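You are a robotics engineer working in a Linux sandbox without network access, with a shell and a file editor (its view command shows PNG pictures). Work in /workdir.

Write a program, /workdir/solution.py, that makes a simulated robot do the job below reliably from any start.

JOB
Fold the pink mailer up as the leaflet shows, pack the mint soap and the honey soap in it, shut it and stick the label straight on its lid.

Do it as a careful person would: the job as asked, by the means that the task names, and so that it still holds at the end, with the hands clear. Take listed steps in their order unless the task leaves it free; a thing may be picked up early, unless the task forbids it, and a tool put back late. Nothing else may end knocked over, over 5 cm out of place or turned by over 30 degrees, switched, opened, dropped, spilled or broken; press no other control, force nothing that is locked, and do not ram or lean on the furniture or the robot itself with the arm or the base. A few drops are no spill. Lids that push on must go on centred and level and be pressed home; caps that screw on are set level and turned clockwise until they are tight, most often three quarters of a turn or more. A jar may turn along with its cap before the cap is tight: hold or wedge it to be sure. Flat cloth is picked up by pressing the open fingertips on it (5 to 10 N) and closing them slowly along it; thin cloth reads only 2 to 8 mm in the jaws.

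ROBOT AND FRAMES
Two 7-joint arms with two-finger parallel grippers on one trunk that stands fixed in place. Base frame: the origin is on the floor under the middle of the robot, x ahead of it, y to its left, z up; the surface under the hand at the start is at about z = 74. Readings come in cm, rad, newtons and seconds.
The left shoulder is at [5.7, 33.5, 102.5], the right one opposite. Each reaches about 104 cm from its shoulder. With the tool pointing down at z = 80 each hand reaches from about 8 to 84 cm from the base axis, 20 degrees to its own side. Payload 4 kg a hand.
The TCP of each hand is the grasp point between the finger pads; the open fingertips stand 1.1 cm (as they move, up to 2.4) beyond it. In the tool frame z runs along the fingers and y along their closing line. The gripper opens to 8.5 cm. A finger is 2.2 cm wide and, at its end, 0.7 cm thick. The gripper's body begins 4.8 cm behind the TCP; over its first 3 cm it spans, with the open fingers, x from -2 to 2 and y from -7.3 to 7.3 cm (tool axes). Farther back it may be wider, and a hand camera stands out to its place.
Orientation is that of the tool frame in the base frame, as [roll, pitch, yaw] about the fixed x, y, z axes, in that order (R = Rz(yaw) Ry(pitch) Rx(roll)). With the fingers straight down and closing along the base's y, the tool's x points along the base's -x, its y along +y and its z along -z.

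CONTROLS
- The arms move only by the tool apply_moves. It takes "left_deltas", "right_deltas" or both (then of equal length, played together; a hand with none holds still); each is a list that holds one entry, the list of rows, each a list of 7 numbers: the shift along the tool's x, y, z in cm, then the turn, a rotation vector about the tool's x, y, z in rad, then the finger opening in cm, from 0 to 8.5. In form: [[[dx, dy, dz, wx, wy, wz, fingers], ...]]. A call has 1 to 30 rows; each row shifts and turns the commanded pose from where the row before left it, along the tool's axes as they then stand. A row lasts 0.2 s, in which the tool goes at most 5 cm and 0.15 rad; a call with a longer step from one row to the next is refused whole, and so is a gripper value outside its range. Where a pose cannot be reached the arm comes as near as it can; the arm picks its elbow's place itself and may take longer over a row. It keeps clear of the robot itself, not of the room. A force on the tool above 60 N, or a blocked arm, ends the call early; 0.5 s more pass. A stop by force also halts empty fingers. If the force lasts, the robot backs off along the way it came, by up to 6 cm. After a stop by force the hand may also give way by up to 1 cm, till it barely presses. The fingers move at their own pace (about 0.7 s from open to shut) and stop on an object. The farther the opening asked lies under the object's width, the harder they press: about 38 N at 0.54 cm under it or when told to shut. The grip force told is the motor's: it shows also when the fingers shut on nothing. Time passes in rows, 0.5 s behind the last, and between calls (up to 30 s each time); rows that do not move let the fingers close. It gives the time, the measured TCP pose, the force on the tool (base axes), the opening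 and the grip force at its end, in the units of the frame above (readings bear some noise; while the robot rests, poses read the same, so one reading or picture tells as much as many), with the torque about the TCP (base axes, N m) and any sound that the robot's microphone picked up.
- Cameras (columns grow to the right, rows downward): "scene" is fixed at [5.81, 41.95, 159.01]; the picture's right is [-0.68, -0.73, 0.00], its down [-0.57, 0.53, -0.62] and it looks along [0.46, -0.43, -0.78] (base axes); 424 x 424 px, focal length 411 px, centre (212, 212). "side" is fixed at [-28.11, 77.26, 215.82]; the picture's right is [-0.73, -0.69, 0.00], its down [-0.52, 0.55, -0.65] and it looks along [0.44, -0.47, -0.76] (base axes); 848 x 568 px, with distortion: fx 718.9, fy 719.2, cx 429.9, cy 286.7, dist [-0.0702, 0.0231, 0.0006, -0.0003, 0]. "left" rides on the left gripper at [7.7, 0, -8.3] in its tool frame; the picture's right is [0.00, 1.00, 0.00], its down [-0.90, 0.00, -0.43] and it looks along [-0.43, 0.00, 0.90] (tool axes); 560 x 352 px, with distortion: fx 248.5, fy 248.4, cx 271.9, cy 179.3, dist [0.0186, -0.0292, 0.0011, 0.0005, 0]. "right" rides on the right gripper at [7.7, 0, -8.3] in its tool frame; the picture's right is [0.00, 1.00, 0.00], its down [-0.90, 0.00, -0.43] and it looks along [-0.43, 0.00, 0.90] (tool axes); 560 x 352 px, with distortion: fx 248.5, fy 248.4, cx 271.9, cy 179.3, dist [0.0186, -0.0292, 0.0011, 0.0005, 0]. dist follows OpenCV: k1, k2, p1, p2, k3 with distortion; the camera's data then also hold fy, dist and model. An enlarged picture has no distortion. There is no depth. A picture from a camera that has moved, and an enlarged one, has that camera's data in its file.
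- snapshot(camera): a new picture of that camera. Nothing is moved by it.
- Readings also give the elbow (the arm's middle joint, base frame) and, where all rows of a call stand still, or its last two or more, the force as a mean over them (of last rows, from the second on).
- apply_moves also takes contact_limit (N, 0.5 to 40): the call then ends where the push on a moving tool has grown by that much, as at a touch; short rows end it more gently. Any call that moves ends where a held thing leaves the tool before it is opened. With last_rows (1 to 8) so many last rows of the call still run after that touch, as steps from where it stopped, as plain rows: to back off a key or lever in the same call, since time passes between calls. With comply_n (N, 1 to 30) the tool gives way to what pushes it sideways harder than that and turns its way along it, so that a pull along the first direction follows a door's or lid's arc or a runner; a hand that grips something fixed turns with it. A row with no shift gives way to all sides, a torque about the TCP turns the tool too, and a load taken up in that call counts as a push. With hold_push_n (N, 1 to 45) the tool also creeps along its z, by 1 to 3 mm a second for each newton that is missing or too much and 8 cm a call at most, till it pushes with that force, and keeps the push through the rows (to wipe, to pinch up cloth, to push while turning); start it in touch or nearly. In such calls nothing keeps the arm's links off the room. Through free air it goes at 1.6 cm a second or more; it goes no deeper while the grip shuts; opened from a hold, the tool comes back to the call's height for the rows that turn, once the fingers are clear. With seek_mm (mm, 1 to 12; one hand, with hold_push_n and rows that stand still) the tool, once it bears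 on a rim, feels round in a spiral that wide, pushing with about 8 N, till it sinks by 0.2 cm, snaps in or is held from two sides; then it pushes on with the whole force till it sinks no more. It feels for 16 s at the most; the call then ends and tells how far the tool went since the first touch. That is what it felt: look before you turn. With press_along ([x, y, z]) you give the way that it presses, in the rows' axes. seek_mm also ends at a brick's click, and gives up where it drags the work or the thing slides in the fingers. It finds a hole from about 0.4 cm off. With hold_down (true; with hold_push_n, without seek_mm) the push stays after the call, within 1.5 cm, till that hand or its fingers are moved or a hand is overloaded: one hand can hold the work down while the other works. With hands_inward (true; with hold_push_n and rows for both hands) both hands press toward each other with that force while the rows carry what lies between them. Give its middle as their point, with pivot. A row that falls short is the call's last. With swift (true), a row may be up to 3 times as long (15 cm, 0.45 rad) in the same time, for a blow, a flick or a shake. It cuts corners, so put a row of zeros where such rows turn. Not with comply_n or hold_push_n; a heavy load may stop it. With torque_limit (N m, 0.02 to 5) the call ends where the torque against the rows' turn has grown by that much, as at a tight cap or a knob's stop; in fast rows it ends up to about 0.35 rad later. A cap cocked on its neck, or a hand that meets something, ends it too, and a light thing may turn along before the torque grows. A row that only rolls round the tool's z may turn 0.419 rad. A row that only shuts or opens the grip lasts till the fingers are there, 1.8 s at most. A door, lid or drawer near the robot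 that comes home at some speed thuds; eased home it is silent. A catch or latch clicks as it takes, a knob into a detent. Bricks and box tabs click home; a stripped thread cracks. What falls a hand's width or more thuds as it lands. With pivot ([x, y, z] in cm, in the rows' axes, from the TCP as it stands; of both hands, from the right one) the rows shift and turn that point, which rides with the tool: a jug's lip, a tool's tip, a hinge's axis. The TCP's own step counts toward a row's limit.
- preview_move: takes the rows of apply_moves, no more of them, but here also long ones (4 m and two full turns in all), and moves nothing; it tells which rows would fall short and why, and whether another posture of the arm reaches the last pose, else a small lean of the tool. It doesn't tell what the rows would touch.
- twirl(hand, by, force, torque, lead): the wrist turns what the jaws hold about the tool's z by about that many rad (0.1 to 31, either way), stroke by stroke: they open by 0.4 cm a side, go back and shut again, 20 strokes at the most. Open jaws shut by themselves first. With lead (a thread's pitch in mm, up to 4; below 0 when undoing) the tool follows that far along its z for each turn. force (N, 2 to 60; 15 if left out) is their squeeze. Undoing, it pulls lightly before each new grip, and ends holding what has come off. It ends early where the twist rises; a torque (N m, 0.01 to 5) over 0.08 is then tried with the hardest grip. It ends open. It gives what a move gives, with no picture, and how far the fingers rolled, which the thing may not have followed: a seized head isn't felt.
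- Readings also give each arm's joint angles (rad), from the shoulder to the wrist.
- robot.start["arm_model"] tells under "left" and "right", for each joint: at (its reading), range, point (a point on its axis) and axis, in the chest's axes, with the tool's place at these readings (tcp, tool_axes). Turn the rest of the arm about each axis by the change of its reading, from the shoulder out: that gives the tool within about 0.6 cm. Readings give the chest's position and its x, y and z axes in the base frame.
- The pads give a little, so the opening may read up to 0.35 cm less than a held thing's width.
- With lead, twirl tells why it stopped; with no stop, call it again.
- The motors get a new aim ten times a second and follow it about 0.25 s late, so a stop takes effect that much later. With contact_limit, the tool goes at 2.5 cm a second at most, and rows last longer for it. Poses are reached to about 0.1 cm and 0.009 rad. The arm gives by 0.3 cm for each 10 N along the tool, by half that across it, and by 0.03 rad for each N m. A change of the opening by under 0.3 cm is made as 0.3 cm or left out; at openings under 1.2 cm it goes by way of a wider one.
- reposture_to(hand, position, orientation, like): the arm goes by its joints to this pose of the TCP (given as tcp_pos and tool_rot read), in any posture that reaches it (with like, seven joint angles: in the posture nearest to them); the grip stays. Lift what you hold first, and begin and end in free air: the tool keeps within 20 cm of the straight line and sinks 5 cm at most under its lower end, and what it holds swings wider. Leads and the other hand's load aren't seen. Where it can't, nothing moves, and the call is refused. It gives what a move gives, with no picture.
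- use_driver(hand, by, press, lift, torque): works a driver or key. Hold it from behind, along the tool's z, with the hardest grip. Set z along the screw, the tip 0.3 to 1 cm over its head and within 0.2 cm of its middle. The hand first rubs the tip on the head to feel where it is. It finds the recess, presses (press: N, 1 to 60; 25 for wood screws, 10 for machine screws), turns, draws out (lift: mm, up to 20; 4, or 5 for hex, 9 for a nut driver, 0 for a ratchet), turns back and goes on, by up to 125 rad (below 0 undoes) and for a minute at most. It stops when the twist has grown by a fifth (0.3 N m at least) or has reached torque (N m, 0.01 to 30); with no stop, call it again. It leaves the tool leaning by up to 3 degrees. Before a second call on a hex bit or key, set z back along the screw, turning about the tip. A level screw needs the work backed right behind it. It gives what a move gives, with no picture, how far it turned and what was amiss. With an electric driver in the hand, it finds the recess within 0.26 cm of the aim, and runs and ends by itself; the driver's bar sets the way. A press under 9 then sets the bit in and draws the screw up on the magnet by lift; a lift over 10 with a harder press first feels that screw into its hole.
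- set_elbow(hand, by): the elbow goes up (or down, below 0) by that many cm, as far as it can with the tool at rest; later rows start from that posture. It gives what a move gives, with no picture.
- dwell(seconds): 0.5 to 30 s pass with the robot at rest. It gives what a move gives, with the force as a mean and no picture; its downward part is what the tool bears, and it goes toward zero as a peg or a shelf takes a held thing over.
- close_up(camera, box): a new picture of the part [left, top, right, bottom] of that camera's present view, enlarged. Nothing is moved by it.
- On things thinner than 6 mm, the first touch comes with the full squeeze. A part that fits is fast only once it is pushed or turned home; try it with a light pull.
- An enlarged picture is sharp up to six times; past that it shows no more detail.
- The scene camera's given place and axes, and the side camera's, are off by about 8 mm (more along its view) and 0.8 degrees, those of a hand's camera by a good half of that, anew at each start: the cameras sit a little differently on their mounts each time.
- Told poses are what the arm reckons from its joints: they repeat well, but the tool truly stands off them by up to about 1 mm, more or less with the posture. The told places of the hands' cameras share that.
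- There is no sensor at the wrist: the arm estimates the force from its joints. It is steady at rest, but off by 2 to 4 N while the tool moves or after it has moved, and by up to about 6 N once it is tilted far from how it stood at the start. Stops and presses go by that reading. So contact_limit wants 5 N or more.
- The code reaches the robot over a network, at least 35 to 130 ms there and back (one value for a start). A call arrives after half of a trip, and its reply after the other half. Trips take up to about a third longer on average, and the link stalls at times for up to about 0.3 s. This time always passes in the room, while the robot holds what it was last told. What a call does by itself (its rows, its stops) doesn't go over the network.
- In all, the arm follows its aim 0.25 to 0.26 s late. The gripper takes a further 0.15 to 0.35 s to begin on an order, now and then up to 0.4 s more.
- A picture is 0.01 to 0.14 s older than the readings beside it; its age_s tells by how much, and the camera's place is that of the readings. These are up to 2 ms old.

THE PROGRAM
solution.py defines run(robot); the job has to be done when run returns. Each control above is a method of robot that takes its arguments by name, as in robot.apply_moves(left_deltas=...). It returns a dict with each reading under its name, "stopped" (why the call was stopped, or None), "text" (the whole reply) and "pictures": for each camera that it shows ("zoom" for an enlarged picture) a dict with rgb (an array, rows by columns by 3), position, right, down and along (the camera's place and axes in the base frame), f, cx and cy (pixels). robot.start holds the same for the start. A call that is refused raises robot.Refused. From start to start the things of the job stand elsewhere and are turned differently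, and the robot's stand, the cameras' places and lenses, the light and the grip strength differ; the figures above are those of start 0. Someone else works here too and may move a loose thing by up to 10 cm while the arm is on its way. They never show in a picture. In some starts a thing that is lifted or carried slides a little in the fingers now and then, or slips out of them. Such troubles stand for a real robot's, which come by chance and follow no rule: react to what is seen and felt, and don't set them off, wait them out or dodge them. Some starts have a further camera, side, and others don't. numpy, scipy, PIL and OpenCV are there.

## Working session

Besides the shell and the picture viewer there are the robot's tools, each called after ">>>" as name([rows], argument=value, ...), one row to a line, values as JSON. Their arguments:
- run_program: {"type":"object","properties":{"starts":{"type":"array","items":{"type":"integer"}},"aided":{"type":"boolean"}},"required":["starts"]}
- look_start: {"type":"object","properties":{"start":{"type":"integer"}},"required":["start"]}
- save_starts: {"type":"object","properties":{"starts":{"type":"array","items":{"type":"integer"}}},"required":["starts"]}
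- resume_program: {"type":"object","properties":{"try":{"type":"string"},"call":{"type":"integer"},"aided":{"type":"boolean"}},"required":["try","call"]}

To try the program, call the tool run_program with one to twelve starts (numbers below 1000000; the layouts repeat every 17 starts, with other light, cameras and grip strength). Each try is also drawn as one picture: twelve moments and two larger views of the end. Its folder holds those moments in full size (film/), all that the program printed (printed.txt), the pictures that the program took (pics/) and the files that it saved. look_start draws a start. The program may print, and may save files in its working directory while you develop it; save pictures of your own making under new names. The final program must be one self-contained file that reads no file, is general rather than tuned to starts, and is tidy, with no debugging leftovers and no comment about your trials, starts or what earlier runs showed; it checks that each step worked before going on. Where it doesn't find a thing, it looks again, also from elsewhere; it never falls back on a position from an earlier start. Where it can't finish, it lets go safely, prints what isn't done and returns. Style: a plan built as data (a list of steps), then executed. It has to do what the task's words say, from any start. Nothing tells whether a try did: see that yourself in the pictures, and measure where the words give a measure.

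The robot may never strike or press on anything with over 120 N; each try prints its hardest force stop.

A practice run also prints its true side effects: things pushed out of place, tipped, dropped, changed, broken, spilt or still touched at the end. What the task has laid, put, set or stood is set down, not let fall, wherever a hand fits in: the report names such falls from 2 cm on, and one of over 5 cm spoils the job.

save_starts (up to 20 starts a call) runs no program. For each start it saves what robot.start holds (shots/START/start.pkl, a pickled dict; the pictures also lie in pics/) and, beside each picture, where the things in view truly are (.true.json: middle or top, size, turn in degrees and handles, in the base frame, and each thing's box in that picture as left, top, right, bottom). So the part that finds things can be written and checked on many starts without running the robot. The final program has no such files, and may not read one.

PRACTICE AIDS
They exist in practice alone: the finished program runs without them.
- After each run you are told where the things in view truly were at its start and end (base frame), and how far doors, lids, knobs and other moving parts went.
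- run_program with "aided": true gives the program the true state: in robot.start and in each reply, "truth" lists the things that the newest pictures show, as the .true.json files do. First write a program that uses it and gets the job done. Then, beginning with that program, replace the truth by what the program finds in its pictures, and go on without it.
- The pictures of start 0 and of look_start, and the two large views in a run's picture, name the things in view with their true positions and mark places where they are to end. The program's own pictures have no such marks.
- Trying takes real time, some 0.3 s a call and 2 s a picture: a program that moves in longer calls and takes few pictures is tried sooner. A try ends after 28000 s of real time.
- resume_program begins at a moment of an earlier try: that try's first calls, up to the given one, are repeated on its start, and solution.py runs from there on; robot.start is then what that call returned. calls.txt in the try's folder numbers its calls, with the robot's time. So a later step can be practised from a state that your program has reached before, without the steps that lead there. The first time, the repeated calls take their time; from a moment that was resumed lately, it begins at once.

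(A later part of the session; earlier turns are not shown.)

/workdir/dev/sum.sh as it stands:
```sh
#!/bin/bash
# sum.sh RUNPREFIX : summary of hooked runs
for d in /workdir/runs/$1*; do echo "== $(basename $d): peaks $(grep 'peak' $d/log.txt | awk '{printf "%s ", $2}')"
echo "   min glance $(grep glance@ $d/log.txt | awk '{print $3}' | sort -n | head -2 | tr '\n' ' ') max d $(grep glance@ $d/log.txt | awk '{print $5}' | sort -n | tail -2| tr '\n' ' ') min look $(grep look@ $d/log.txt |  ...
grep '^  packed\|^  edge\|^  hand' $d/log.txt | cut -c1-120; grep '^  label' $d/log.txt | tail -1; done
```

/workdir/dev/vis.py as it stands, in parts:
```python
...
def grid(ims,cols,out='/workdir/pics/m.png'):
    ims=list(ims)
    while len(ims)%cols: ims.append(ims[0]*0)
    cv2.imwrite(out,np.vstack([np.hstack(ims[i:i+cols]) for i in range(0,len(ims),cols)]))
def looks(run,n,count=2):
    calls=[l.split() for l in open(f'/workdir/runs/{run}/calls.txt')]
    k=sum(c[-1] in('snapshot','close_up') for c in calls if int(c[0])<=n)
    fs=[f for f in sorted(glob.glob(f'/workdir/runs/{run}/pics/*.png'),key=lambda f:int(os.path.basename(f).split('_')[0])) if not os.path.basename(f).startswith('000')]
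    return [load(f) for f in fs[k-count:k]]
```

>>> run_program(starts=[37,38,39,40,41,12], aided=true)

```text
start 37: the program ran to its end; ended at 921 s after 476 calls; force stops 0; side effects: none; picture: runs/052_start37/film.png
truly, at the start (base frame, cm): pink mailer middle [35.6, 8.3, 74.1], turned -41.0 degrees; mint soap middle [30.8, 36.6, 75.0], turned 166.0 degrees; pink mailer inside top [35.8, 8.6, 74.2], turned -41.0 degrees; honey soap middle [41.8, 44.0, 75.0], turned -176.0 degrees; label middle [30.9, -18.1, 81.5], turned -124.0 degrees; pink mailer right front ear middle [38.9, -4.6, 74.1], turned to -0.0 degrees (shut 90.0, open 0.0); pink mailer right outer wall middle [44.5, 0.5, 74.1], turned to -0.0 degrees (shut 90.0, open 0.0); pink mailer front wall middle [30.5, 2.5, 74.1], turned to 0.0 degrees (shut 90.0, open 0.0); pink mailer right wall top middle [46.8, -1.5, 74.1], turned to -0.0 degrees (shut 90.0, open 0.0); pink mailer right inner wall middle [49.0, -3.5, 74.1], turned to -0.0 degrees (shut 90.0, open 0.0); pink mailer right back ear middle [48.8, 6.8, 74.1], turned to 0.0 degrees (shut 90.0, open 0.0); pink mailer back wall middle [40.6, 14.1, 74.1], turned to -0.0 degrees (shut 90.0, open 0.0); label stand middle [33.8, -20.1, 77.7], turned -124.0 degrees; pink mailer left front ear middle [22.3, 9.8, 74.1], turned to -0.0 degrees (shut 90.0, open 0.0); pink mailer left outer wall middle [26.6, 16.1, 74.1], turned to -0.0 degrees (shut 90.0, open 0.0); pink mailer right lid wing middle [53.4, 13.1, 74.1], turned to 0.0 degrees (shut 90.0, open 0.0)
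truly, at the end (base frame, cm): pink mailer middle [47.0, 15.6, 74.1], turned -95.0 degrees; mint soap middle [47.9, 19.6, 75.2], turned -7.0 degrees; pink mailer inside top [47.4, 15.6, 74.2], turned -95.0 degrees; honey soap middle [47.4, 17.6, 77.2], turned -5.0 degrees; label middle [46.6, 13.1, 79.6], turned -89.0 degrees; pink mailer left wall top middle [47.8, 24.5, 79.7], turned to 89.0 degrees (shut 90.0, open 0.0); pink mailer right wall top middle [46.2, 6.8, 79.7], turned to 88.2 degrees (shut 90.0, open 0.0); mailer leaflet middle [71.4, -4.7, 87.3], turned -100.0 degrees; pink mailer left outer wall middle [47.8, 24.7, 76.9], turned to 89.5 degrees (shut 90.0, open 0.0); pink mailer left lid wing middle [47.8, 23.9, 77.4], turned to 89.0 degrees (shut 90.0, open 0.0); pink mailer right back ear middle [49.0, 6.5, 76.7], turned to 89.4 degrees (shut 90.0, open 0.0); pink mailer right outer wall middle [46.2, 6.6, 76.9], turned to 89.5 degrees (shut 90.0, open 0.0); pink mailer right lid wing middle [46.3, 7.4, 77.4], turned to 89.0 degrees (shut 90.0, open 0.0); pink mailer left inner wall middle [47.8, 24.2, 77.0], turned to 90.3 degrees (shut 90.0, open 0.0); pink mailer left back ear middle [50.6, 24.2, 76.7], turned to 89.4 degrees (shut 90.0, open 0.0); pink mailer right inner wall middle [46.3, 7.1, 77.0], turned to 91.1 degrees (shut 90.0, open 0.0)
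truly, parts that move: pink mailer right front ear turns from 90 (shut) to 0 (open) degrees: -0 at the start, -6.5 to 159.6 on the way, 89.4 at the end; pink mailer right outer wall turns from 90 (shut) to 0 (open) degrees: -0 at the start, -0 to 90.4 on the way, 89.5 at the end; pink mailer front wall turns from 90 (shut) to 0 (open) degrees: 0 at the start, 0 to 140.9 on the way, 89.4 at the end; pink mailer right wall top turns from 90 (shut) to 0 (open) degrees: -0 at the start, -0 to 103.3 on the way, 88.2 at the end; pink mailer right inner wall turns from 90 (shut) to 0 (open) degrees: -0 at the start, -0 to 106 on the way, 91.1 at the end; pink mailer right back ear turns from 90 (shut) to 0 (open) degrees: 0 at the start, -22.9 to 157.2 on the way, 89.4 at the end; pink mailer back wall turns from 90 (shut) to 0 (open) degrees: -0 at the start, -0 to 150.2 on the way, 91 at the end; pink mailer left front ear turns from 90 (shut) to 0 (open) degrees: -0 at the start, -6.5 to 161.3 on the way, 89.4 at the end
    20 t59 park_soap:867 l[-1  0  0]g4.13 r[-3  0  2]g8.51   ['stopped in row 5 (left hand): the held thing left the tool; the commanded pose is now the measured one']
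DONE call 476 t920

start 38: the program ran to its end; ended at 916 s after 491 calls; force stops 0; side effects: none; picture: runs/052_start38/film.png
truly, at the start (base frame, cm): pink mailer middle [53.1, 21.2, 74.1], turned 106.0 degrees; mint soap middle [39.8, 38.9, 75.0], turned -98.0 degrees; pink mailer inside top [52.7, 21.1, 74.2], turned 106.0 degrees; honey soap middle [66.7, 44.3, 75.0], turned -5.0 degrees; label middle [42.0, -29.4, 81.5], turned -68.0 degrees; pink mailer right inner wall middle [48.1, 38.3, 74.1], turned to -0.0 degrees (shut 90.0, open 0.0); pink mailer left lid wing middle [41.3, 6.9, 74.1], turned to 0.0 degrees (shut 90.0, open 0.0); pink mailer right wall top middle [48.9, 35.5, 74.1], turned to -0.0 degrees (shut 90.0, open 0.0); pink mailer right outer wall middle [49.8, 32.6, 74.1], turned to -0.0 degrees (shut 90.0, open 0.0); pink mailer left back ear middle [49.0, 8.5, 74.1], turned to 0.0 degrees (shut 90.0, open 0.0); pink mailer right back ear middle [42.8, 29.6, 74.1], turned to 0.0 degrees (shut 90.0, open 0.0); pink mailer right front ear middle [57.3, 33.8, 74.1], turned to -0.0 degrees (shut 90.0, open 0.0); pink mailer tuck flap middle [31.5, 14.8, 74.1], turned to -0.0 degrees (shut 90.0, open 0.0); pink mailer lid middle [38.4, 16.9, 74.1], turned to -0.0 degrees (shut 90.0, open 0.0); pink mailer right lid wing middle [35.5, 26.7, 74.1], turned to 0.0 degrees (shut 90.0, open 0.0); pink mailer left inner wall middle [58.1, 4.0, 74.1], turned to -0.0 degrees (shut 90.0, open 0.0)
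truly, at the end (base frame, cm): pink mailer middle [47.3, 7.8, 74.1], turned -89.0 degrees; mint soap middle [47.7, 12.2, 75.2], turned 178.0 degrees; pink mailer inside top [47.7, 7.8, 74.2], turned -89.0 degrees; honey soap middle [47.5, 5.7, 75.2], turned 1.0 degrees; label middle [47.0, 5.5, 79.6], turned -89.0 degrees; pink mailer left wall top middle [47.0, 16.7, 79.7], turned to 88.2 degrees (shut 90.0, open 0.0); pink mailer right wall top middle [47.5, -1.1, 79.7], turned to 88.0 degrees (shut 90.0, open 0.0); label stand middle [45.3, -28.1, 77.7], turned -68.0 degrees; pink mailer left outer wall middle [47.0, 16.9, 76.9], turned to 89.5 degrees (shut 90.0, open 0.0); pink mailer right outer wall middle [47.5, -1.3, 76.9], turned to 89.5 degrees (shut 90.0, open 0.0); pink mailer left lid wing middle [47.1, 16.1, 77.4], turned to 89.0 degrees (shut 90.0, open 0.0); pink mailer right lid wing middle [47.5, -0.5, 77.4], turned to 89.0 degrees (shut 90.0, open 0.0); pink mailer left back ear middle [49.8, 16.7, 76.7], turned to 89.4 degrees (shut 90.0, open 0.0); pink mailer left inner wall middle [47.1, 16.4, 77.0], turned to 91.0 degrees (shut 90.0, open 0.0); pink mailer right back ear middle [50.2, -1.0, 76.7], turned to 89.4 degrees (shut 90.0, open 0.0); pink mailer right inner wall middle [47.5, -0.8, 77.0], turned to 91.3 degrees (shut 90.0, open 0.0)
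truly, parts that move: pink mailer right inner wall turns from 90 (shut) to 0 (open) degrees: -0 at the start, -0 to 106.7 on the way, 91.3 at the end; pink mailer left lid wing turns from 90 (shut) to 0 (open) degrees: 0 at the start, -0.2 to 166.7 on the way, 89 at the end; pink mailer right wall top turns from 90 (shut) to 0 (open) degrees: -0 at the start, -0 to 100.8 on the way, 88 at the end; pink mailer right outer wall turns from 90 (shut) to 0 (open) degrees: -0 at the start, -0 to 89.9 on the way, 89.5 at the end; pink mailer left back ear turns from 90 (shut) to 0 (open) degrees: 0 at the start, -27.3 to 156.7 on the way, 89.4 at the end; pink mailer right back ear turns from 90 (shut) to 0 (open) degrees: 0 at the start, -27.3 to 153.2 on the way, 89.4 at the end; pink mailer right front ear turns from 90 (shut) to 0 (open) degrees: -0 at the start, -7.5 to 163.3 on the way, 89.4 at the end; pink mailer tuck flap turns from 90 (shut) to 0 (open) degrees: -0 at the start, -0 to 114.3 on the way, 88 at the end
DONE call 491 t915

start 39: the program ran to its end; ended at 774 s after 432 calls; force stops 0; side effects: so label is still touched; picture: runs/052_start39/film.png
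truly, at the start (base frame, cm): pink mailer middle [55.7, 4.8, 74.1], turned -91.0 degrees; mint soap middle [61.2, 30.6, 75.0], turned -138.0 degrees; pink mailer inside top [56.1, 4.8, 74.2], turned -91.0 degrees; honey soap middle [51.7, 29.9, 75.0], turned 7.0 degrees; label middle [53.1, -28.4, 81.5], turned -60.0 degrees; pink mailer left inner wall middle [56.0, 22.7, 74.1], turned to -0.0 degrees (shut 90.0, open 0.0); pink mailer left wall top middle [55.9, 19.7, 74.1], turned to -0.0 degrees (shut 90.0, open 0.0); pink mailer right front ear middle [48.0, -6.0, 74.1], turned to -0.0 degrees (shut 90.0, open 0.0); pink mailer left outer wall middle [55.9, 16.7, 74.1], turned to -0.0 degrees (shut 90.0, open 0.0); pink mailer right inner wall middle [55.4, -13.1, 74.1], turned to -0.0 degrees (shut 90.0, open 0.0); label stand middle [56.1, -26.6, 77.7], turned -60.0 degrees; pink mailer right wall top middle [55.4, -10.1, 74.1], turned to -0.0 degrees (shut 90.0, open 0.0); pink mailer right outer wall middle [55.5, -7.1, 74.1], turned to -0.0 degrees (shut 90.0, open 0.0); pink mailer left front ear middle [48.3, 15.9, 74.1], turned to -0.0 degrees (shut 90.0, open 0.0); pink mailer left back ear middle [63.4, 15.7, 74.1], turned to 0.0 degrees (shut 90.0, open 0.0); pink mailer front wall middle [48.0, 4.9, 74.1], turned to 0.0 degrees (shut 90.0, open 0.0)
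truly, at the end (base frame, cm): pink mailer middle [49.6, 9.3, 74.1], turned -91.0 degrees; mint soap middle [49.9, 13.9, 75.2], turned 177.0 degrees; pink mailer inside top [50.0, 9.3, 74.2], turned -91.0 degrees; honey soap middle [49.8, 7.3, 75.2], turned -1.0 degrees; label middle [47.7, -6.0, 96.2], turned -78.0 degrees; pink mailer right wall top middle [49.5, 0.5, 79.7], turned to 88.3 degrees (shut 90.0, open 0.0); pink mailer right front ear middle [46.7, 0.5, 76.8], turned to 89.4 degrees (shut 90.0, open 0.0); pink mailer right lid wing middle [49.5, 1.0, 77.4], turned to 89.0 degrees (shut 90.0, open 0.0); pink mailer right outer wall middle [49.5, 0.2, 76.9], turned to 89.5 degrees (shut 90.0, open 0.0); pink mailer right inner wall middle [49.5, 0.7, 77.0], turned to 90.9 degrees (shut 90.0, open 0.0); pink mailer right back ear middle [52.2, 0.4, 76.7], turned to 89.4 degrees (shut 90.0, open 0.0); pink mailer lid middle [49.6, 9.3, 79.5], turned to 91.2 degrees (shut 90.0, open 0.0); pink mailer front wall middle [44.7, 9.4, 76.9], turned to 89.2 degrees (shut 90.0, open 0.0); pink mailer tuck flap middle [44.9, 9.4, 76.8], turned to 88.4 degrees (shut 90.0, open 0.0); pink mailer back wall middle [54.5, 9.3, 76.9], turned to 91.3 degrees (shut 90.0, open 0.0); label stand middle [56.1, -26.6, 77.7], turned -60.0 degrees
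truly, parts that move: pink mailer left inner wall turns from 90 (shut) to 0 (open) degrees: -0 at the start, -0 to 106.3 on the way, 89.9 at the end; pink mailer left wall top turns from 90 (shut) to 0 (open) degrees: -0 at the start, -0 to 102.5 on the way, 89.3 at the end; pink mailer right front ear turns from 90 (shut) to 0 (open) degrees: -0 at the start, -6.5 to 160.2 on the way, 89.4 at the end; pink mailer left outer wall turns from 90 (shut) to 0 (open) degrees: -0 at the start, -0 to 90.4 on the way, 89.5 at the end; pink mailer right inner wall turns from 90 (shut) to 0 (open) degrees: -0 at the start, -0 to 105.5 on the way, 90.9 at the end; pink mailer right wall top turns from 90 (shut) to 0 (open) degrees: -0 at the start, -0 to 103.3 on the way, 88.3 at the end; pink mailer right outer wall turns from 90 (shut) to 0 (open) degrees: -0 at the start, -0 to 90.4 on the way, 89.5 at the end; pink mailer left front ear turns from 90 (shut) to 0 (open) degrees: -0 at the start, -6.5 to 161.5 on the way, 89.4 at the end
row 8 (row 8: joint 5 at its end (1 is at the shoulder); short by 2.4 cm and 0.035 rad)']
take the label: a pose is out of reach
    412 t759 back_off:591 l[-1  0 -2]g0.04 r[-1  0  2]g8.53  ['left hand out of reach, approached as far as the arm can: row 2 (row 2: joint 4 at its end (1 is at the shoulder); short by 2.1 cm and 0.0 rad)']
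    416 t762 lay_label:1368 l[-2  0 -2]g0.04 r[0 0 0]g8.53 B ['left hand out of reach, approached as far as the arm can: row 1 (row 1: joint 4 at its end (1 is at the shoulder); short by 1.8 cm and 0.052 rad)']
lay the label straight on the lid: a pose is out of reach
    418 t764 back_off:591 l[-1  1 -3]g0.04 r[0 0 1]g8.53 B91 ['left hand out of reach, approached as far as the arm can: row 1 (row 1: joint 4 at its end (1 is at the shoulder); short by 4.0 cm and 0.0 rad)']
    420 t765 lay_label:1368 l[-1  1 -2]g0.04 r[1 0 1]g8.53 B ['left hand out of reach, approached as far as the arm can: row 1 (row 1: joint 4 at its end (1 is at the shoulder); short by 1.6 cm and 0.052 rad)']
lay the label straight on the lid: a pose is out of reach
    422 t767 back_off:591 l[ 0  0 -2]g0.04 r[1 0 1]g8.53 B91 ['left hand out of reach, approached as far as the arm can: row 1 (row 1: joint 4 at its end (1 is at the shoulder); short by 4.0 cm and 0.0 rad)']
    424 t768 lay_label:1368 l[-2  1  0]g0.04 r[1 0 1]g8.53 B ['left hand out of reach, approached as far as the arm can: row 1 (row 1: joint 4 at its end (1 is at the shoulder); short by 1.6 cm and 0.052 rad)']
lay the label straight on the lid: a pose is out of reach
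    426 t770 back_off:591 l[ 1  2 -2]g0.04 r[0 0 0]g8.53 B91 ['left hand out of reach, approached as far as the arm can: row 1 (row 1: joint 4 at its end (1 is at the shoulder); short by 3.9 cm and 0.0 rad)']
    428 t771 lay_label:1368 l[-1  0 -1]g0.04 r[1 1 0]g8.53 B ['left hand out of reach, approached as far as the arm can: row 1 (row 1: joint 4 at its end (1 is at the shoulder); short by 1.1 cm and 0.035 rad)']
lay the label straight on the lid: a pose is out of reach
    430 t772 back_off:591 l[-1  0 -1]g0.04 r[1 1 0]g8.53 B91 ['left hand out of reach, approached as far as the arm can: row 1 (row 1: joint 4 at its end (1 is at the shoulder); short by 3.8 cm and 0.0 rad)']
FAILED lay the label straight on the lid
    432 t774 back_off:591 l[ 0  0 -3]g0.04 r[0 0 1]g8.53 B91 ['left hand out of reach, approached as far as the arm can: row 1 (row 1: joint 4 at its end (1 is at the shoulder); short by 3.7 cm and 0.0 rad)']

start 40: the program ran to its end; ended at 849 s after 452 calls; force stops 0; side effects: none; picture: runs/052_start40/film.png
truly, at the start (base frame, cm): pink mailer middle [41.4, -3.6, 74.1], turned -86.0 degrees; mint soap middle [46.0, 29.6, 75.0], turned 86.0 degrees; pink mailer inside top [41.8, -3.6, 74.2], turned -86.0 degrees; honey soap middle [32.3, 27.3, 75.0], turned -114.0 degrees; label middle [57.8, -23.7, 81.5], turned -65.0 degrees; label stand middle [60.9, -22.2, 77.7], turned -65.0 degrees; pink mailer right back ear middle [49.6, -14.0, 74.1], turned to 0.0 degrees (shut 90.0, open 0.0); pink mailer right lid wing middle [57.4, -12.9, 74.1], turned to 0.0 degrees (shut 90.0, open 0.0); pink mailer right outer wall middle [42.1, -15.5, 74.1], turned to -0.0 degrees (shut 90.0, open 0.0); pink mailer right wall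 top middle [42.3, -18.5, 74.1], turned to -0.0 degrees (shut 90.0, open 0.0); pink mailer right inner wall middle [42.5, -21.4, 74.1], turned to -0.0 degrees (shut 90.0, open 0.0); pink mailer back wall middle [49.1, -3.1, 74.1], turned to -0.0 degrees (shut 90.0, open 0.0); pink mailer lid middle [56.6, -2.6, 74.1], turned to -0.0 degrees (shut 90.0, open 0.0); pink mailer right front ear middle [34.6, -15.0, 74.1], turned to -0.0 degrees (shut 90.0, open 0.0); pink mailer tuck flap middle [63.9, -2.1, 74.1], turned to -0.0 degrees (shut 90.0, open 0.0); pink mailer left inner wall middle [40.2, 14.3, 74.1], turned to -0.0 degrees (shut 90.0, open 0.0)
truly, at the end (base frame, cm): pink mailer middle [47.0, 13.3, 74.1], turned -95.0 degrees; mint soap middle [47.6, 17.4, 75.2], turned -8.0 degrees; pink mailer inside top [47.4, 13.3, 74.2], turned -95.0 degrees; honey soap middle [47.4, 15.3, 77.2], turned -5.0 degrees; label middle [46.7, 11.2, 79.6], turned -97.0 degrees; pink mailer left wall top middle [47.9, 22.1, 79.7], turned to 88.1 degrees (shut 90.0, open 0.0); pink mailer right wall top middle [46.2, 4.5, 79.7], turned to 88.4 degrees (shut 90.0, open 0.0); pink mailer left outer wall middle [47.9, 22.4, 76.9], turned to 89.5 degrees (shut 90.0, open 0.0); pink mailer left lid wing middle [47.8, 21.5, 77.4], turned to 89.0 degrees (shut 90.0, open 0.0); pink mailer left inner wall middle [47.8, 21.8, 77.0], turned to 91.1 degrees (shut 90.0, open 0.0); pink mailer right back ear middle [48.9, 4.2, 76.7], turned to 89.4 degrees (shut 90.0, open 0.0); pink mailer right outer wall middle [46.1, 4.2, 76.9], turned to 89.5 degrees (shut 90.0, open 0.0); pink mailer right lid wing middle [46.2, 5.0, 77.4], turned to 89.0 degrees (shut 90.0, open 0.0); pink mailer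 left back ear middle [50.6, 21.9, 76.7], turned to 89.4 degrees (shut 90.0, open 0.0); label stand middle [60.9, -22.2, 77.7], turned -65.0 degrees; pink mailer left front ear middle [45.1, 22.4, 76.7], turned to 89.4 degrees (shut 90.0, open 0.0)
truly, parts that move: pink mailer right back ear turns from 90 (shut) to 0 (open) degrees: 0 at the start, -22.4 to 156.3 on the way, 89.4 at the end; pink mailer right lid wing turns from 90 (shut) to 0 (open) degrees: 0 at the start, 0 to 167.1 on the way, 89 at the end; pink mailer right outer wall turns from 90 (shut) to 0 (open) degrees: -0 at the start, -0 to 90.3 on the way, 89.5 at the end; pink mailer right wall top turns from 90 (shut) to 0 (open) degrees: -0 at the start, -0 to 102.8 on the way, 88.4 at the end; pink mailer right inner wall turns from 90 (shut) to 0 (open) degrees: -0 at the start, -0 to 106.3 on the way, 90.8 at the end; pink mailer back wall turns from 90 (shut) to 0 (open) degrees: -0 at the start, -0 to 150 on the way, 91 at the end; pink mailer lid turns from 90 (shut) to 0 (open) degrees: -0 at the start, -3.3 to 91.5 on the way, 91.5 at the end; pink mailer right front ear turns from 90 (shut) to 0 (open) degrees: -0 at the start, -6.1 to 162 on the way, 89.4 at the end
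DONE call 452 t849

start 41: the program ran to its end; ended at 825 s after 426 calls; force stops 0; side effects: none; picture: runs/052_start41/film.png
truly, at the start (base frame, cm): pink mailer middle [38.7, -14.4, 74.1], turned -127.0 degrees; mint soap middle [35.8, 31.9, 75.0], turned -43.0 degrees; pink mailer inside top [39.0, -14.7, 74.2], turned -127.0 degrees; honey soap middle [62.0, 18.3, 75.0], turned 121.0 degrees; label middle [43.6, -42.1, 81.5], turned -116.0 degrees; pink mailer left inner wall middle [49.4, -0.1, 74.1], turned to -0.0 degrees (shut 90.0, open 0.0); pink mailer left wall top middle [47.6, -2.5, 74.1], turned to -0.0 degrees (shut 90.0, open 0.0); pink mailer left front ear middle [39.2, -1.2, 74.1], turned to -0.0 degrees (shut 90.0, open 0.0); pink mailer left outer wall middle [45.8, -4.9, 74.1], turned to -0.0 degrees (shut 90.0, open 0.0); mailer leaflet middle [77.2, -3.7, 87.3], turned -90.0 degrees; pink mailer lid middle [50.9, -23.6, 74.1], turned to -0.0 degrees (shut 90.0, open 0.0); pink mailer left back ear middle [51.3, -10.2, 74.1], turned to 0.0 degrees (shut 90.0, open 0.0); pink mailer back wall middle [44.8, -19.1, 74.1], turned to -0.0 degrees (shut 90.0, open 0.0); pink mailer right lid wing middle [44.8, -31.9, 74.1], turned to 0.0 degrees (shut 90.0, open 0.0); pink mailer tuck flap middle [56.7, -28.0, 74.1], turned to -0.0 degrees (shut 90.0, open 0.0); pink mailer right back ear middle [38.1, -27.7, 74.1], turned to 0.0 degrees (shut 90.0, open 0.0)
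truly, at the end (base frame, cm): pink mailer middle [47.6, -3.4, 74.1], turned -97.0 degrees; mint soap middle [48.5, 0.7, 75.2], turned 171.0 degrees; pink mailer inside top [48.0, -3.5, 74.2], turned -97.0 degrees; honey soap middle [48.1, -1.3, 77.2], turned 173.0 degrees; label middle [47.2, -5.7, 79.6], turned -96.0 degrees; pink mailer left wall top middle [48.6, 5.4, 79.7], turned to 88.5 degrees (shut 90.0, open 0.0); pink mailer right wall top middle [46.6, -12.3, 79.7], turned to 89.0 degrees (shut 90.0, open 0.0); pink mailer left outer wall middle [48.7, 5.6, 76.9], turned to 89.5 degrees (shut 90.0, open 0.0); pink mailer left lid wing middle [48.6, 4.8, 77.4], turned to 89.0 degrees (shut 90.0, open 0.0); pink mailer right back ear middle [49.3, -12.6, 76.7], turned to 89.4 degrees (shut 90.0, open 0.0); pink mailer right lid wing middle [46.7, -11.7, 77.4], turned to 89.0 degrees (shut 90.0, open 0.0); pink mailer right outer wall middle [46.6, -12.5, 76.9], turned to 89.5 degrees (shut 90.0, open 0.0); pink mailer left inner wall middle [48.6, 5.1, 77.0], turned to 90.8 degrees (shut 90.0, open 0.0); pink mailer right inner wall middle [46.6, -12.0, 77.0], turned to 90.3 degrees (shut 90.0, open 0.0); pink mailer left back ear middle [51.4, 5.0, 76.7], turned to 89.4 degrees (shut 90.0, open 0.0); pink mailer left front ear middle [45.9, 5.7, 76.7], turned to 89.4 degrees (shut 90.0, open 0.0)
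truly, parts that move: pink mailer left inner wall turns from 90 (shut) to 0 (open) degrees: -0 at the start, -0 to 105.5 on the way, 90.8 at the end; pink mailer left wall top turns from 90 (shut) to 0 (open) degrees: -0 at the start, -0 to 102.1 on the way, 88.5 at the end; pink mailer left front ear turns from 90 (shut) to 0 (open) degrees: -0 at the start, -5.1 to 161.1 on the way, 89.4 at the end; pink mailer left outer wall turns from 90 (shut) to 0 (open) degrees: -0 at the start, -0.1 to 90 on the way, 89.5 at the end; pink mailer lid turns from 90 (shut) to 0 (open) degrees: -0 at the start, -2.8 to 91.5 on the way, 91.5 at the end; pink mailer left back ear turns from 90 (shut) to 0 (open) degrees: 0 at the start, -20.9 to 154.6 on the way, 89.4 at the end; pink mailer back wall turns from 90 (shut) to 0 (open) degrees: -0 at the start, -0 to 149.5 on the way, 91 at the end; pink mailer right lid wing turns from 90 (shut) to 0 (open) degrees: 0 at the start, 0 to 166 on the way, 89 at the end
DONE call 426 t824

start 12: the program ran to its end; ended at 935 s after 531 calls; force stops 0; side effects: so label is still touched; picture: runs/052_start12/film.png
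truly, at the start (base frame, cm): pink mailer middle [50.7, 1.3, 74.1], turned 178.0 degrees; mint soap middle [51.0, 21.1, 75.0], turned -113.0 degrees; pink mailer inside top [50.7, 0.9, 74.2], turned 178.0 degrees; honey soap middle [63.9, 22.3, 75.0], turned -167.0 degrees; label middle [58.9, -34.9, 81.5], turned -92.0 degrees; pink mailer right lid wing middle [39.9, -13.7, 74.1], turned to 0.0 degrees (shut 90.0, open 0.0); pink mailer lid middle [50.2, -14.0, 74.1], turned to -0.0 degrees (shut 90.0, open 0.0); pink mailer tuck flap middle [50.0, -21.2, 74.1], turned to -0.0 degrees (shut 90.0, open 0.0); pink mailer right back ear middle [39.5, -5.9, 74.1], turned to 0.0 degrees (shut 90.0, open 0.0); pink mailer back wall middle [50.4, -6.4, 74.1], turned to -0.0 degrees (shut 90.0, open 0.0); pink mailer left lid wing middle [60.5, -14.4, 74.1], turned to 0.0 degrees (shut 90.0, open 0.0); pink mailer right outer wall middle [38.8, 1.7, 74.1], turned to -0.0 degrees (shut 90.0, open 0.0); pink mailer front wall middle [50.9, 9.0, 74.1], turned to 0.0 degrees (shut 90.0, open 0.0); pink mailer right wall top middle [35.7, 1.8, 74.1], turned to -0.0 degrees (shut 90.0, open 0.0); pink mailer right front ear middle [39.9, 9.2, 74.1], turned to -0.0 degrees (shut 90.0, open 0.0); pink mailer left back ear middle [61.4, -6.5, 74.1], turned to 0.0 degrees (shut 90.0, open 0.0)
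truly, at the end (base frame, cm): pink mailer middle [47.1, 0.7, 74.1], turned -98.0 degrees; mint soap middle [48.0, 4.8, 75.2], turned 170.0 degrees; pink mailer inside top [47.5, 0.6, 74.2], turned -98.0 degrees; honey soap middle [47.6, 2.7, 77.2], turned 172.0 degrees; label middle [43.2, 12.9, 88.9], turned -107.0 degrees; pink mailer left wall top middle [48.3, 9.5, 79.7], turned to 87.8 degrees (shut 90.0, open 0.0); pink mailer left front ear middle [45.5, 9.8, 76.7], turned to 89.4 degrees (shut 90.0, open 0.0); pink mailer left lid wing middle [48.2, 8.9, 77.4], turned to 88.9 degrees (shut 90.0, open 0.0); pink mailer left outer wall middle [48.3, 9.7, 76.9], turned to 89.5 degrees (shut 90.0, open 0.0); pink mailer left inner wall middle [48.3, 9.2, 77.0], turned to 91.5 degrees (shut 90.0, open 0.0); pink mailer left back ear middle [51.0, 9.1, 76.7], turned to 89.4 degrees (shut 90.0, open 0.0); pink mailer lid middle [47.1, 0.7, 79.5], turned to 91.3 degrees (shut 90.0, open 0.0); pink mailer front wall middle [42.2, 1.4, 76.9], turned to 89.4 degrees (shut 90.0, open 0.0); pink mailer tuck flap middle [42.4, 1.3, 76.8], turned to 88.2 degrees (shut 90.0, open 0.0); pink mailer right wall top middle [45.9, -8.1, 79.7], turned to 88.0 degrees (shut 90.0, open 0.0); pink mailer back wall middle [51.9, 0.0, 76.9], turned to 91.0 degrees (shut 90.0, open 0.0)
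truly, parts that move: pink mailer right lid wing turns from 90 (shut) to 0 (open) degrees: 0 at the start, 0 to 166.1 on the way, 89 at the end; pink mailer lid turns from 90 (shut) to 0 (open) degrees: -0 at the start, -2.5 to 91.4 on the way, 91.3 at the end; pink mailer tuck flap turns from 90 (shut) to 0 (open) degrees: -0 at the start, -0 to 113.5 on the way, 88.2 at the end; pink mailer right back ear turns from 90 (shut) to 0 (open) degrees: 0 at the start, -23.2 to 158 on the way, 89.4 at the end; pink mailer back wall turns from 90 (shut) to 0 (open) degrees: -0 at the start, -0.1 to 150.3 on the way, 91 at the end; pink mailer left lid wing turns from 90 (shut) to 0 (open) degrees: 0 at the start, -0.5 to 163.3 on the way, 88.9 at the end; pink mailer right outer wall turns from 90 (shut) to 0 (open) degrees: -0 at the start, -0 to 90 on the way, 89.5 at the end; pink mailer front wall turns from 90 (shut) to 0 (open) degrees: 0 at the start, 0 to 140.4 on the way, 89.4 at the end
    334 t639 pack_soap:1159 l[2 0 1]g4.20 r[ 3 -3  2]g8.52 B ['stopped in row 7 (left hand): the held thing left the tool; the commanded pose is now the measured one']
pack the honey soap: the honey soap is not in the hand
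lay the label straight on the lid: the label is not to be seen on the lid
lay the label straight on the lid: the label is not to be seen on the lid
lay the label straight on the lid: the label is not to be seen on the lid
lay the label straight on the lid: the label is not to be seen on the lid
FAILED lay the label straight on the lid
```

```bash
cd /workdir; dev/sum.sh 052; for s in 37 41; do sed -n '/STEP 16/,/STEP 17/p' runs/052_start$s/log.txt | grep -v look | sed 's/lbe89\|lfe89\|li9.\|lo90\|lt8.\|rbe89\|rfe89\|ri9.\|ro90\|rt8.\|[lr]w8.//g; s/  */ /g' | cut -c1-120; done
```

```text
== 052_start12: peaks 0 3 3 17 33 23 4 4 4 6 6 4 5 7 6 4 9 4 4 
   min glance 0.79 0.88  max d 0.15 0.15  min look 0.90 0.90  straighten 3
  edges 30.0 77.0 places 42.5 48 1.1
  packed [0.6 2.4 1.2] -1.4 [0.3 4.1 1.2]
  packed [0.6 2.4 3.2] -1.4 [0.2 2.  3.2]
  hand (1, 60)
  edge@480 1.39 -3.01 -0.2 ag 0.49 end 14 true label [ 0.3 -2.3  7.1] yaw -2.0 tilt 18
  edge@495 1.25 -3.00 -0.0 ag 0.49 end 14 true label [ 0.4 -2.3  7.1] yaw 0.0 tilt 18
  edge@510 1.27 -3.00 -0.4 ag 0.49 end 14 true label [ 0.3 -2.3  7.2] yaw 0.0 tilt 19
== 052_start37: peaks 0 4 0 19 38 32 4 4 4 14 8 5 4 6 5 5 8 5 9 3 
   min glance 0.77 0.79  max d 0.30 0.31  min look 0.90 0.90  straighten 3
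  edges 20.0 62.0 places 35.5 48 16.0
  packed [1.  4.9 1.2] 1.0 [0.4 3.9 1.2]
  packed [0.5 2.9 3.2] 0.5 [0.1 1.9 3.2]
  hand (1, 60)
  edge@437 0.24 -0.27 -12.5 ag 0.57 end 18 true label [ 0.3 -2.3  7.2] yaw -10.0 tilt 21
  edge@441 0.09 0.01 0.0 ag 0.57 end 17 true label [ 0.1 -2.7  7.2] yaw 3.0 tilt 21
  label [-0.2 -2.5  5.7] yaw 5.8 ag 1.00 true label [-0.2 -2.5  5.6] yaw 6.0 tilt 3
== 052_start38: peaks 0 4 0 15 34 26 3 4 4 8 6 4 5 6 5 6 6 8 10 4 
   min glance 0.81 0.84  max d 0.17 0.18  min look 0.91 0.95  straighten 3
  edges 30.0 73.0 places 42.5 48 7.8
  packed [0.8 4.1 1.2] 1.7 [0.4 4.  1.2]
  packed [ 0.7 -1.4  1.2] -5.2 [-0.  -2.1  1.2]
  hand (1, 68)
  edge@452 0.27 0.08 -1.3 ag 0.60 end 16 true label [ 0.4 -2.2  7.2] yaw 0.0 tilt 19
  edge@456 -0.03 0.02 0.5 ag 0.60 end 16 true label [ 0.2 -2.4  7.2] yaw 1.0 tilt 19
  label [-0.2 -2.3  5.7] yaw -0.2 ag 1.00 true label [-0.3 -2.3  5.6] yaw 0.0 tilt 3
== 052_start39: peaks 0 3 4 13 28 19 4 4 5 10 7 4 3 4 4 5 6 5 3 
   min glance 0.84 0.84  max d 0.12 0.21  min look 0.90 0.93  straighten 3
  edges 40.0 82.0 places 52.5 50.0 9.5
  packed [0.6 4.4 1.2] 2.0 [0.1 4.1 1.2]
  packed [ 0.6 -1.1  1.2] -4.9 [ 0.1 -2.1  1.2]
  hand (1, 60)
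== 052_start40: peaks 0 5 4 18 40 28 4 5 6 8 7 4 4 8 6 4 7 4 7 4 
   min glance 0.72 0.73  max d 0.26 0.29  min look 0.88 0.90  straighten 3
  edges 25.0 63.5 places 37.0 48 13.7
  packed [0.5 4.8 1.2] 1.0 [0.1 4.  1.2]
  packed [0.6 2.9 3.2] 0.5 [0.2 2.  3.2]
  hand (1, 60)
  edge@417 0.11 0.12 -0.5 ag 0.60 end 17 true label [ 0.3 -2.2  7.2] yaw -1.0 tilt 19
  label [-0.  -2.2  5.7] yaw -1.1 ag 0.97 true label [-0.1 -2.1  5.6] yaw -2.0 tilt 3
== 052_start41: peaks 0 0 0 17 31 25 4 4 3 7 7 5 4 4 4 4 8 3 8 3 
   min glance 0.83 0.84  max d 0.16 0.17  min look 0.92 0.94  straighten 3
  edges 20.0 68.0 places 41.5 48 -3
  packed [0.6 3.1 1.2] -0.7 [0.3 4.1 1.2]
  packed [0.6 2.1 3.2] -1.7 [0.2 2.  3.2]
  hand (1, 60)
  edge@387 -0.01 0.24 -2.2 ag 0.60 end 17 true label [ 0.1 -2.   7.2] yaw -1.0 tilt 19
  edge@391 0.02 0.03 0.3 ag 0.60 end 18 true label [ 0.2 -2.4  7.2] yaw 1.0 tilt 19
  label [-0.2 -2.3  5.7] yaw 0.9 ag 1.00 true label [-0.1 -2.3  5.6] yaw 1.0 tilt 3
STEP 16 call 390 t782 shut the lid
 391 t783 rise_to:647 l[-1 -1 0]g8.51 r[-1 -2 0]g8.51 T55 box[ 0. -0.1] -0/0 
 392 t784 rise_to:647 l[-2 0 0]g3.39 r[-1 -2 0]g8.51 L-1 T55 box[ 0. -0.1] -0/0 
 394 t791 shut_lid:1246 l[-1 1 -1]g3.39 r[-1 -3 0]g8.51 B89 F89 L-1 T55 box[ 0. -0.1] -0/0 
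 glance@396 ag 0.94 d 0.03 -0.0
 397 t793 shut_lid:1248 l[0 0 0]g3.39 r[-1 -3 0]g8.51 B89 F89 T56 box[ 0. -0.1] -0/0 
 398 t794 shut_lid:1248 l[-2 1 2]g3.39 r[-1 -3 0]g8.51 B90 F89 L5 T108 box[ 0. -0.1] -0/0 
 399 t795 shut_lid:1249 l[-1 2 3]g3.39 r[-1 -2 0]g8.51 B91 F89 L10 T112 box[ 0. -0.1] -0/0 
 400 t796 shut_lid:1249 l[0 2 3]g3.44 r[-1 -2 0]g8.51 B91 F89 L15 T112 box[ 0. -0.1] -0/0 
 401 t797 shut_lid:1249 l[0 2 3]g3.44 r[-1 -2 0]g8.51 B91 F89 L22 T112 box[ 0. -0.1] -0/0 
 402 t798 shut_lid:1249 l[-1 0 3]g3.44 r[-1 -2 0]g8.51 B91 F89 L30 T112 box[ 0. -0.1] -0/0 
 403 t799 shut_lid:1249 l[0 1 2]g3.47 r[-1 -2 0]g8.51 B91 F89 L38 T112 box[ 0. -0.1] -0/0 
 404 t800 shut_lid:1249 l[0 0 1]g3.47 r[-1 -3 0]g8.51 B91 F89 L46 T112 box[ 0. -0.1] -0/0 
 405 t801 shut_lid:1249 l[-1 0 3]g3.47 r[-1 -2 0]g8.51 B91 F89 L53 T111 box[ 0. -0.1] -0/0 
 406 t802 shut_lid:1249 l[0 1 2]g3.47 r[-1 -2 0]g8.51 B91 F89 L59 T108 box[ 0.2 -0. ] -0/0 
 407 t803 shut_lid:1249 l[0 1 3]g3.47 r[ 0 -2 0]g8.51 B91 F89 L64 T105 box[ 0.3 -0. ] -0/0 
 408 t804 shut_lid:1249 l[0 0 2]g3.44 r[-1 -2 0]g8.51 B91 F89 L67 T104 box[ 0.3 -0. ] -0/0 
 409 t806 shut_lid:1252 l[0 1 2]g6.05 r[ 0 -2 0]g8.51 B91 F89 L65 T105 box[-0.9 -0.2] -5/0 
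 410 t807 shut_lid:1253 l[0 1 2]g6.05 r[ 0 -2 0]g8.51 B91 F89 L77 T100 box[-1.3 -0.3] -7/0 
 411 t808 shut_lid:1253 l[1 1 3]g6.08 r[ 0 -2 0]g8.51 B91 F89 L87 T92 box[-1.3 -0.3] -7/0 
 412 t809 shut_lid:1253 l[0 1 1]g6.05 r[-1 -2 0]g8.51 B91 F89 L90 T89 box[-1.3 -0.3] -7/0 
 413 t810 shut_lid:1254 l[-1 2 8]g6.11 r[ 0 -2 0]g8.51 B91 F89 L91 T88 box[-1.3 -0.3] -7/0 
 414 t812 lift:588 l[0 0 0]g6.05 r[-1 -2 0]g8.51 B91 F89 L91 T88 box[-1.3 -0.3] -7/0 
 415 t813 rise_to:647 l[0 1 0]g6.05 r[-1 -1 0]g8.51 B91 F89 L91 T88 box[-1.3 -0.3] -7/0 
 416 t815 rise_to:647 l[-1 0 1]g8.51 r[-2 -1 1]g8.51 box[-1.3 -0.3] -7/0 
 peak 8
STEP 17 call 419 t820 take the label
STEP 16 call 340 t687 shut the lid
 341 t688 rise_to:647 l[0 1 1]g8.51 r[2 2 1]g8.51 T56 box[ 0. -0.1] 0/0 
 342 t689 rise_to:647 l[0 1 1]g8.51 r[-1 0 0]g3.45 L-1 T56 box[ 0. -0.1] 0/0 
 344 t697 shut_lid:1246 l[-1 0 1]g8.51 r[0 0 0]g3.45 B90 F89 L-1 T56 box[ 0. -0.1] 0/0 
 glance@346 ag 0.93 d 0.09 -0.1
 347 t699 shut_lid:1248 l[-1 0 1]g8.51 r[0 1 1]g3.45 B90 F89 L-1 T56 box[ 0. -0.1] 0/0 
 348 t700 shut_lid:1248 l[-1 0 1]g8.51 r[0 0 4]g3.45 B90 F89 L4 T109 box[ 0. -0.1] 0/0 
 349 t701 shut_lid:1249 l[-1 0 1]g8.51 r[0 2 2]g3.45 B91 F89 L10 T112 box[ 0. -0.1] 0/0 
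 350 t702 shut_lid:1249 l[0 0 0]g8.51 r[1 2 0]g3.45 B91 F89 L13 T113 box[ 0. -0.1] 0/0 
 351 t703 shut_lid:1249 l[-1 -1 1]g8.51 r[2 1 1]g3.52 B91 F89 L21 T113 box[ 0. -0.1] 0/0 
 352 t705 shut_lid:1249 l[0 0 1]g8.51 r[0 0 2]g3.47 B91 F89 L30 T113 box[ 0. -0.1] 0/0 
 353 t706 shut_lid:1249 l[0 0 1]g8.51 r[1 1 2]g3.47 B91 F89 L37 T112 box[ 0. -0.1] 0/0 
 354 t707 shut_lid:1249 l[-1 0 1]g8.51 r[-1 0 1]g3.40 B91 F89 L46 T112 box[ 0. -0.1] 0/0 
 355 t708 shut_lid:1249 l[-1 0 1]g8.51 r[ 0 -1 1]g3.45 B91 F89 L52 T112 box[ 0.1 -0.1] 0/0 
 356 t709 shut_lid:1249 l[-1 0 1]g8.51 r[0 0 3]g3.45 B91 F89 L58 T111 box[ 0.1 -0.1] 0/0 
 357 t710 shut_lid:1249 l[0 0 1]g8.51 r[ 0 -1 2]g3.45 B91 F89 L62 T109 box[ 0.2 -0.2] 0/0 
 358 t710 shut_lid:1249 l[0 0 1]g8.51 r[1 0 4]g3.45 B91 F89 L67 T107 box[ 0.3 -0.1] 0/0 
 359 t712 shut_lid:1252 l[-1 1 1]g8.51 r[0 0 2]g6.07 B91 F89 L65 T105 box[-0.6 -0.2] -4/0 
 360 t714 shut_lid:1253 l[-1 1 1]g8.51 r[ 0 -1 2]g6.07 B91 F89 L77 T100 box[-1.1 -0.3] -6/0 
 361 t715 shut_lid:1253 l[-1 1 1]g8.51 r[2 1 3]g6.07 B91 F89 L87 T92 box[-1.1 -0.3] -6/0 
 362 t715 shut_lid:1253 l[-1 1 1]g8.51 r[1 2 3]g6.07 B91 F89 L90 T89 box[-1.1 -0.3] -6/0 
 363 t716 shut_lid:1254 l[-1 1 1]g8.51 r[1 0 8]g6.12 B91 F89 L91 T88 box[-1.1 -0.3] -6/0 
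 364 t718 lift:588 l[-1 1 1]g8.51 r[ 0 1 -2]g6.05 B91 F89 L91 T88 box[-1.1 -0.3] -6/0 
 365 t719 rise_to:647 l[0 0 0]g8.51 r[ 1 1 -1]g6.05 B91 F89 L91 T88 box[-1.1 -0.3] -6/0 
 366 t721 rise_to:647 l[ 1 -1 0]g8.51 r[-1 3 1]g8.49 box[-1.1 -0.3] -6/0 
 peak 8
STEP 17 call 369 t727 take the label
```

```bash
cd /workdir; cat > dev/t10.py <<'E'
exec(open('/workdir/dev/vis.py').read())
v=looks('052_start12',480,1)[0]; w=looks('052_start37',437,1)[0]; u=looks('052_start37',441,1)[0]
f=lambda m:np.dstack([(m*255).astype(np.uint8)]*3)
grid([v.rgb[...,::-1],f(v.maps['white'][0]),w.rgb[...,::-1],u.rgb[...,::-1]],2)
print(v.rgb[60:150:10,200:400:20].reshape(9,-1))
E
python3 dev/t10.py;  sed -n '/STEP 17/,/STEP 18/p' runs/052_start39/log.txt | cut -c1-70
```

```text
[[254 255 254 255 255 255 255 253 254 255 255 255 228 216 210 117 113 111  89  86  81 100  91  89  91  88  85  92  90  87]
 [255 252 255 254 254 255 255 255 253 255 255 255  75  71  71 100  96  89  48  46  44  99  87  83  63  59  56  85  79  73]
 [255 255 255 255 255 254 185 181 177 203 201 197 167 160 155 100  95  92 132  96  94 159 115 111  65  63  60  73  69  64]
 [255 255 255 255 255 255 255 255 254 254 253 254 255 255 255 146  95  98 216 147 151 202 134 135  66  60  58  37  32  30]
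 [255 255 255 255 255 255 255 255 255 255 255 255 255 255 255 254 177 183 254 189 190 255 185 190 254 193 200 218 167 161]
 [252 253 252 254 255 253 255 255 255 254 254 254 255 255 255 253 193 204 253 213 220 255 224 230 251 219 227 253 197 155]
 [255 255 255 251 254 252 255 255 255 255 255 255 255 255 255 254 223 231 254 233 244 255 238 246 254 237 248 254 203 132]
 [255 255 255 254 254 252 253 253 252 252 251 252 252 252 252 253 239 249 255 246 254 255 248 255 255 255 255 255 222 147]
 [255 255 255 254 254 255 254 254 255 253 255 255 255 255 255 252 248 251 253 254 254 254 251 252 254 248 253 253 200 133]]
STEP 17 call 399 t730 take the label
  hand (1, 60)
    402 t735 rise_to:647 l[ 4 -1 -2]g2.16 r[1 0 1]g8.53 B91 F89 lbe89 
    404 t747 take_label:1308 l[-1  0 -2]g2.16 r[0 0 2]g8.53 B91 F89 L9
    406 t749 take_label:1312 l[-2  2  0]g2.16 r[0 1 2]g8.53 B91 F89 L9
    407 t750 grip:585 l[0 2 1]g1.24 r[0 1 2]g8.53 B91 F89 L91 rbe89 rf
    408 t752 grip:585 l[0 2 1]g0.04 r[0 1 2]g8.53 B91 F89 L91 rbe89 rf
    409 t754 lift:588 l[-2  2 -1]g0.04 r[0 1 2]g8.53 B91 F89 L91 rbe89
    410 t756 take_label:1318 l[-1  0 -2]g0.04 r[0 0 2]g8.53 B91 F89 L9
    411 t757 lift:588 l[0 0 0]g0.04 r[0 0 1]g8.53 B91 F89 L91 rbe89 rf
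    412 t759 back_off:591 l[-1  0 -2]g0.04 r[-1  0  2]g8.53 B91 F89 lt
  peak 5
STEP 18 call 413 t759 lay the label straight on the lid
```

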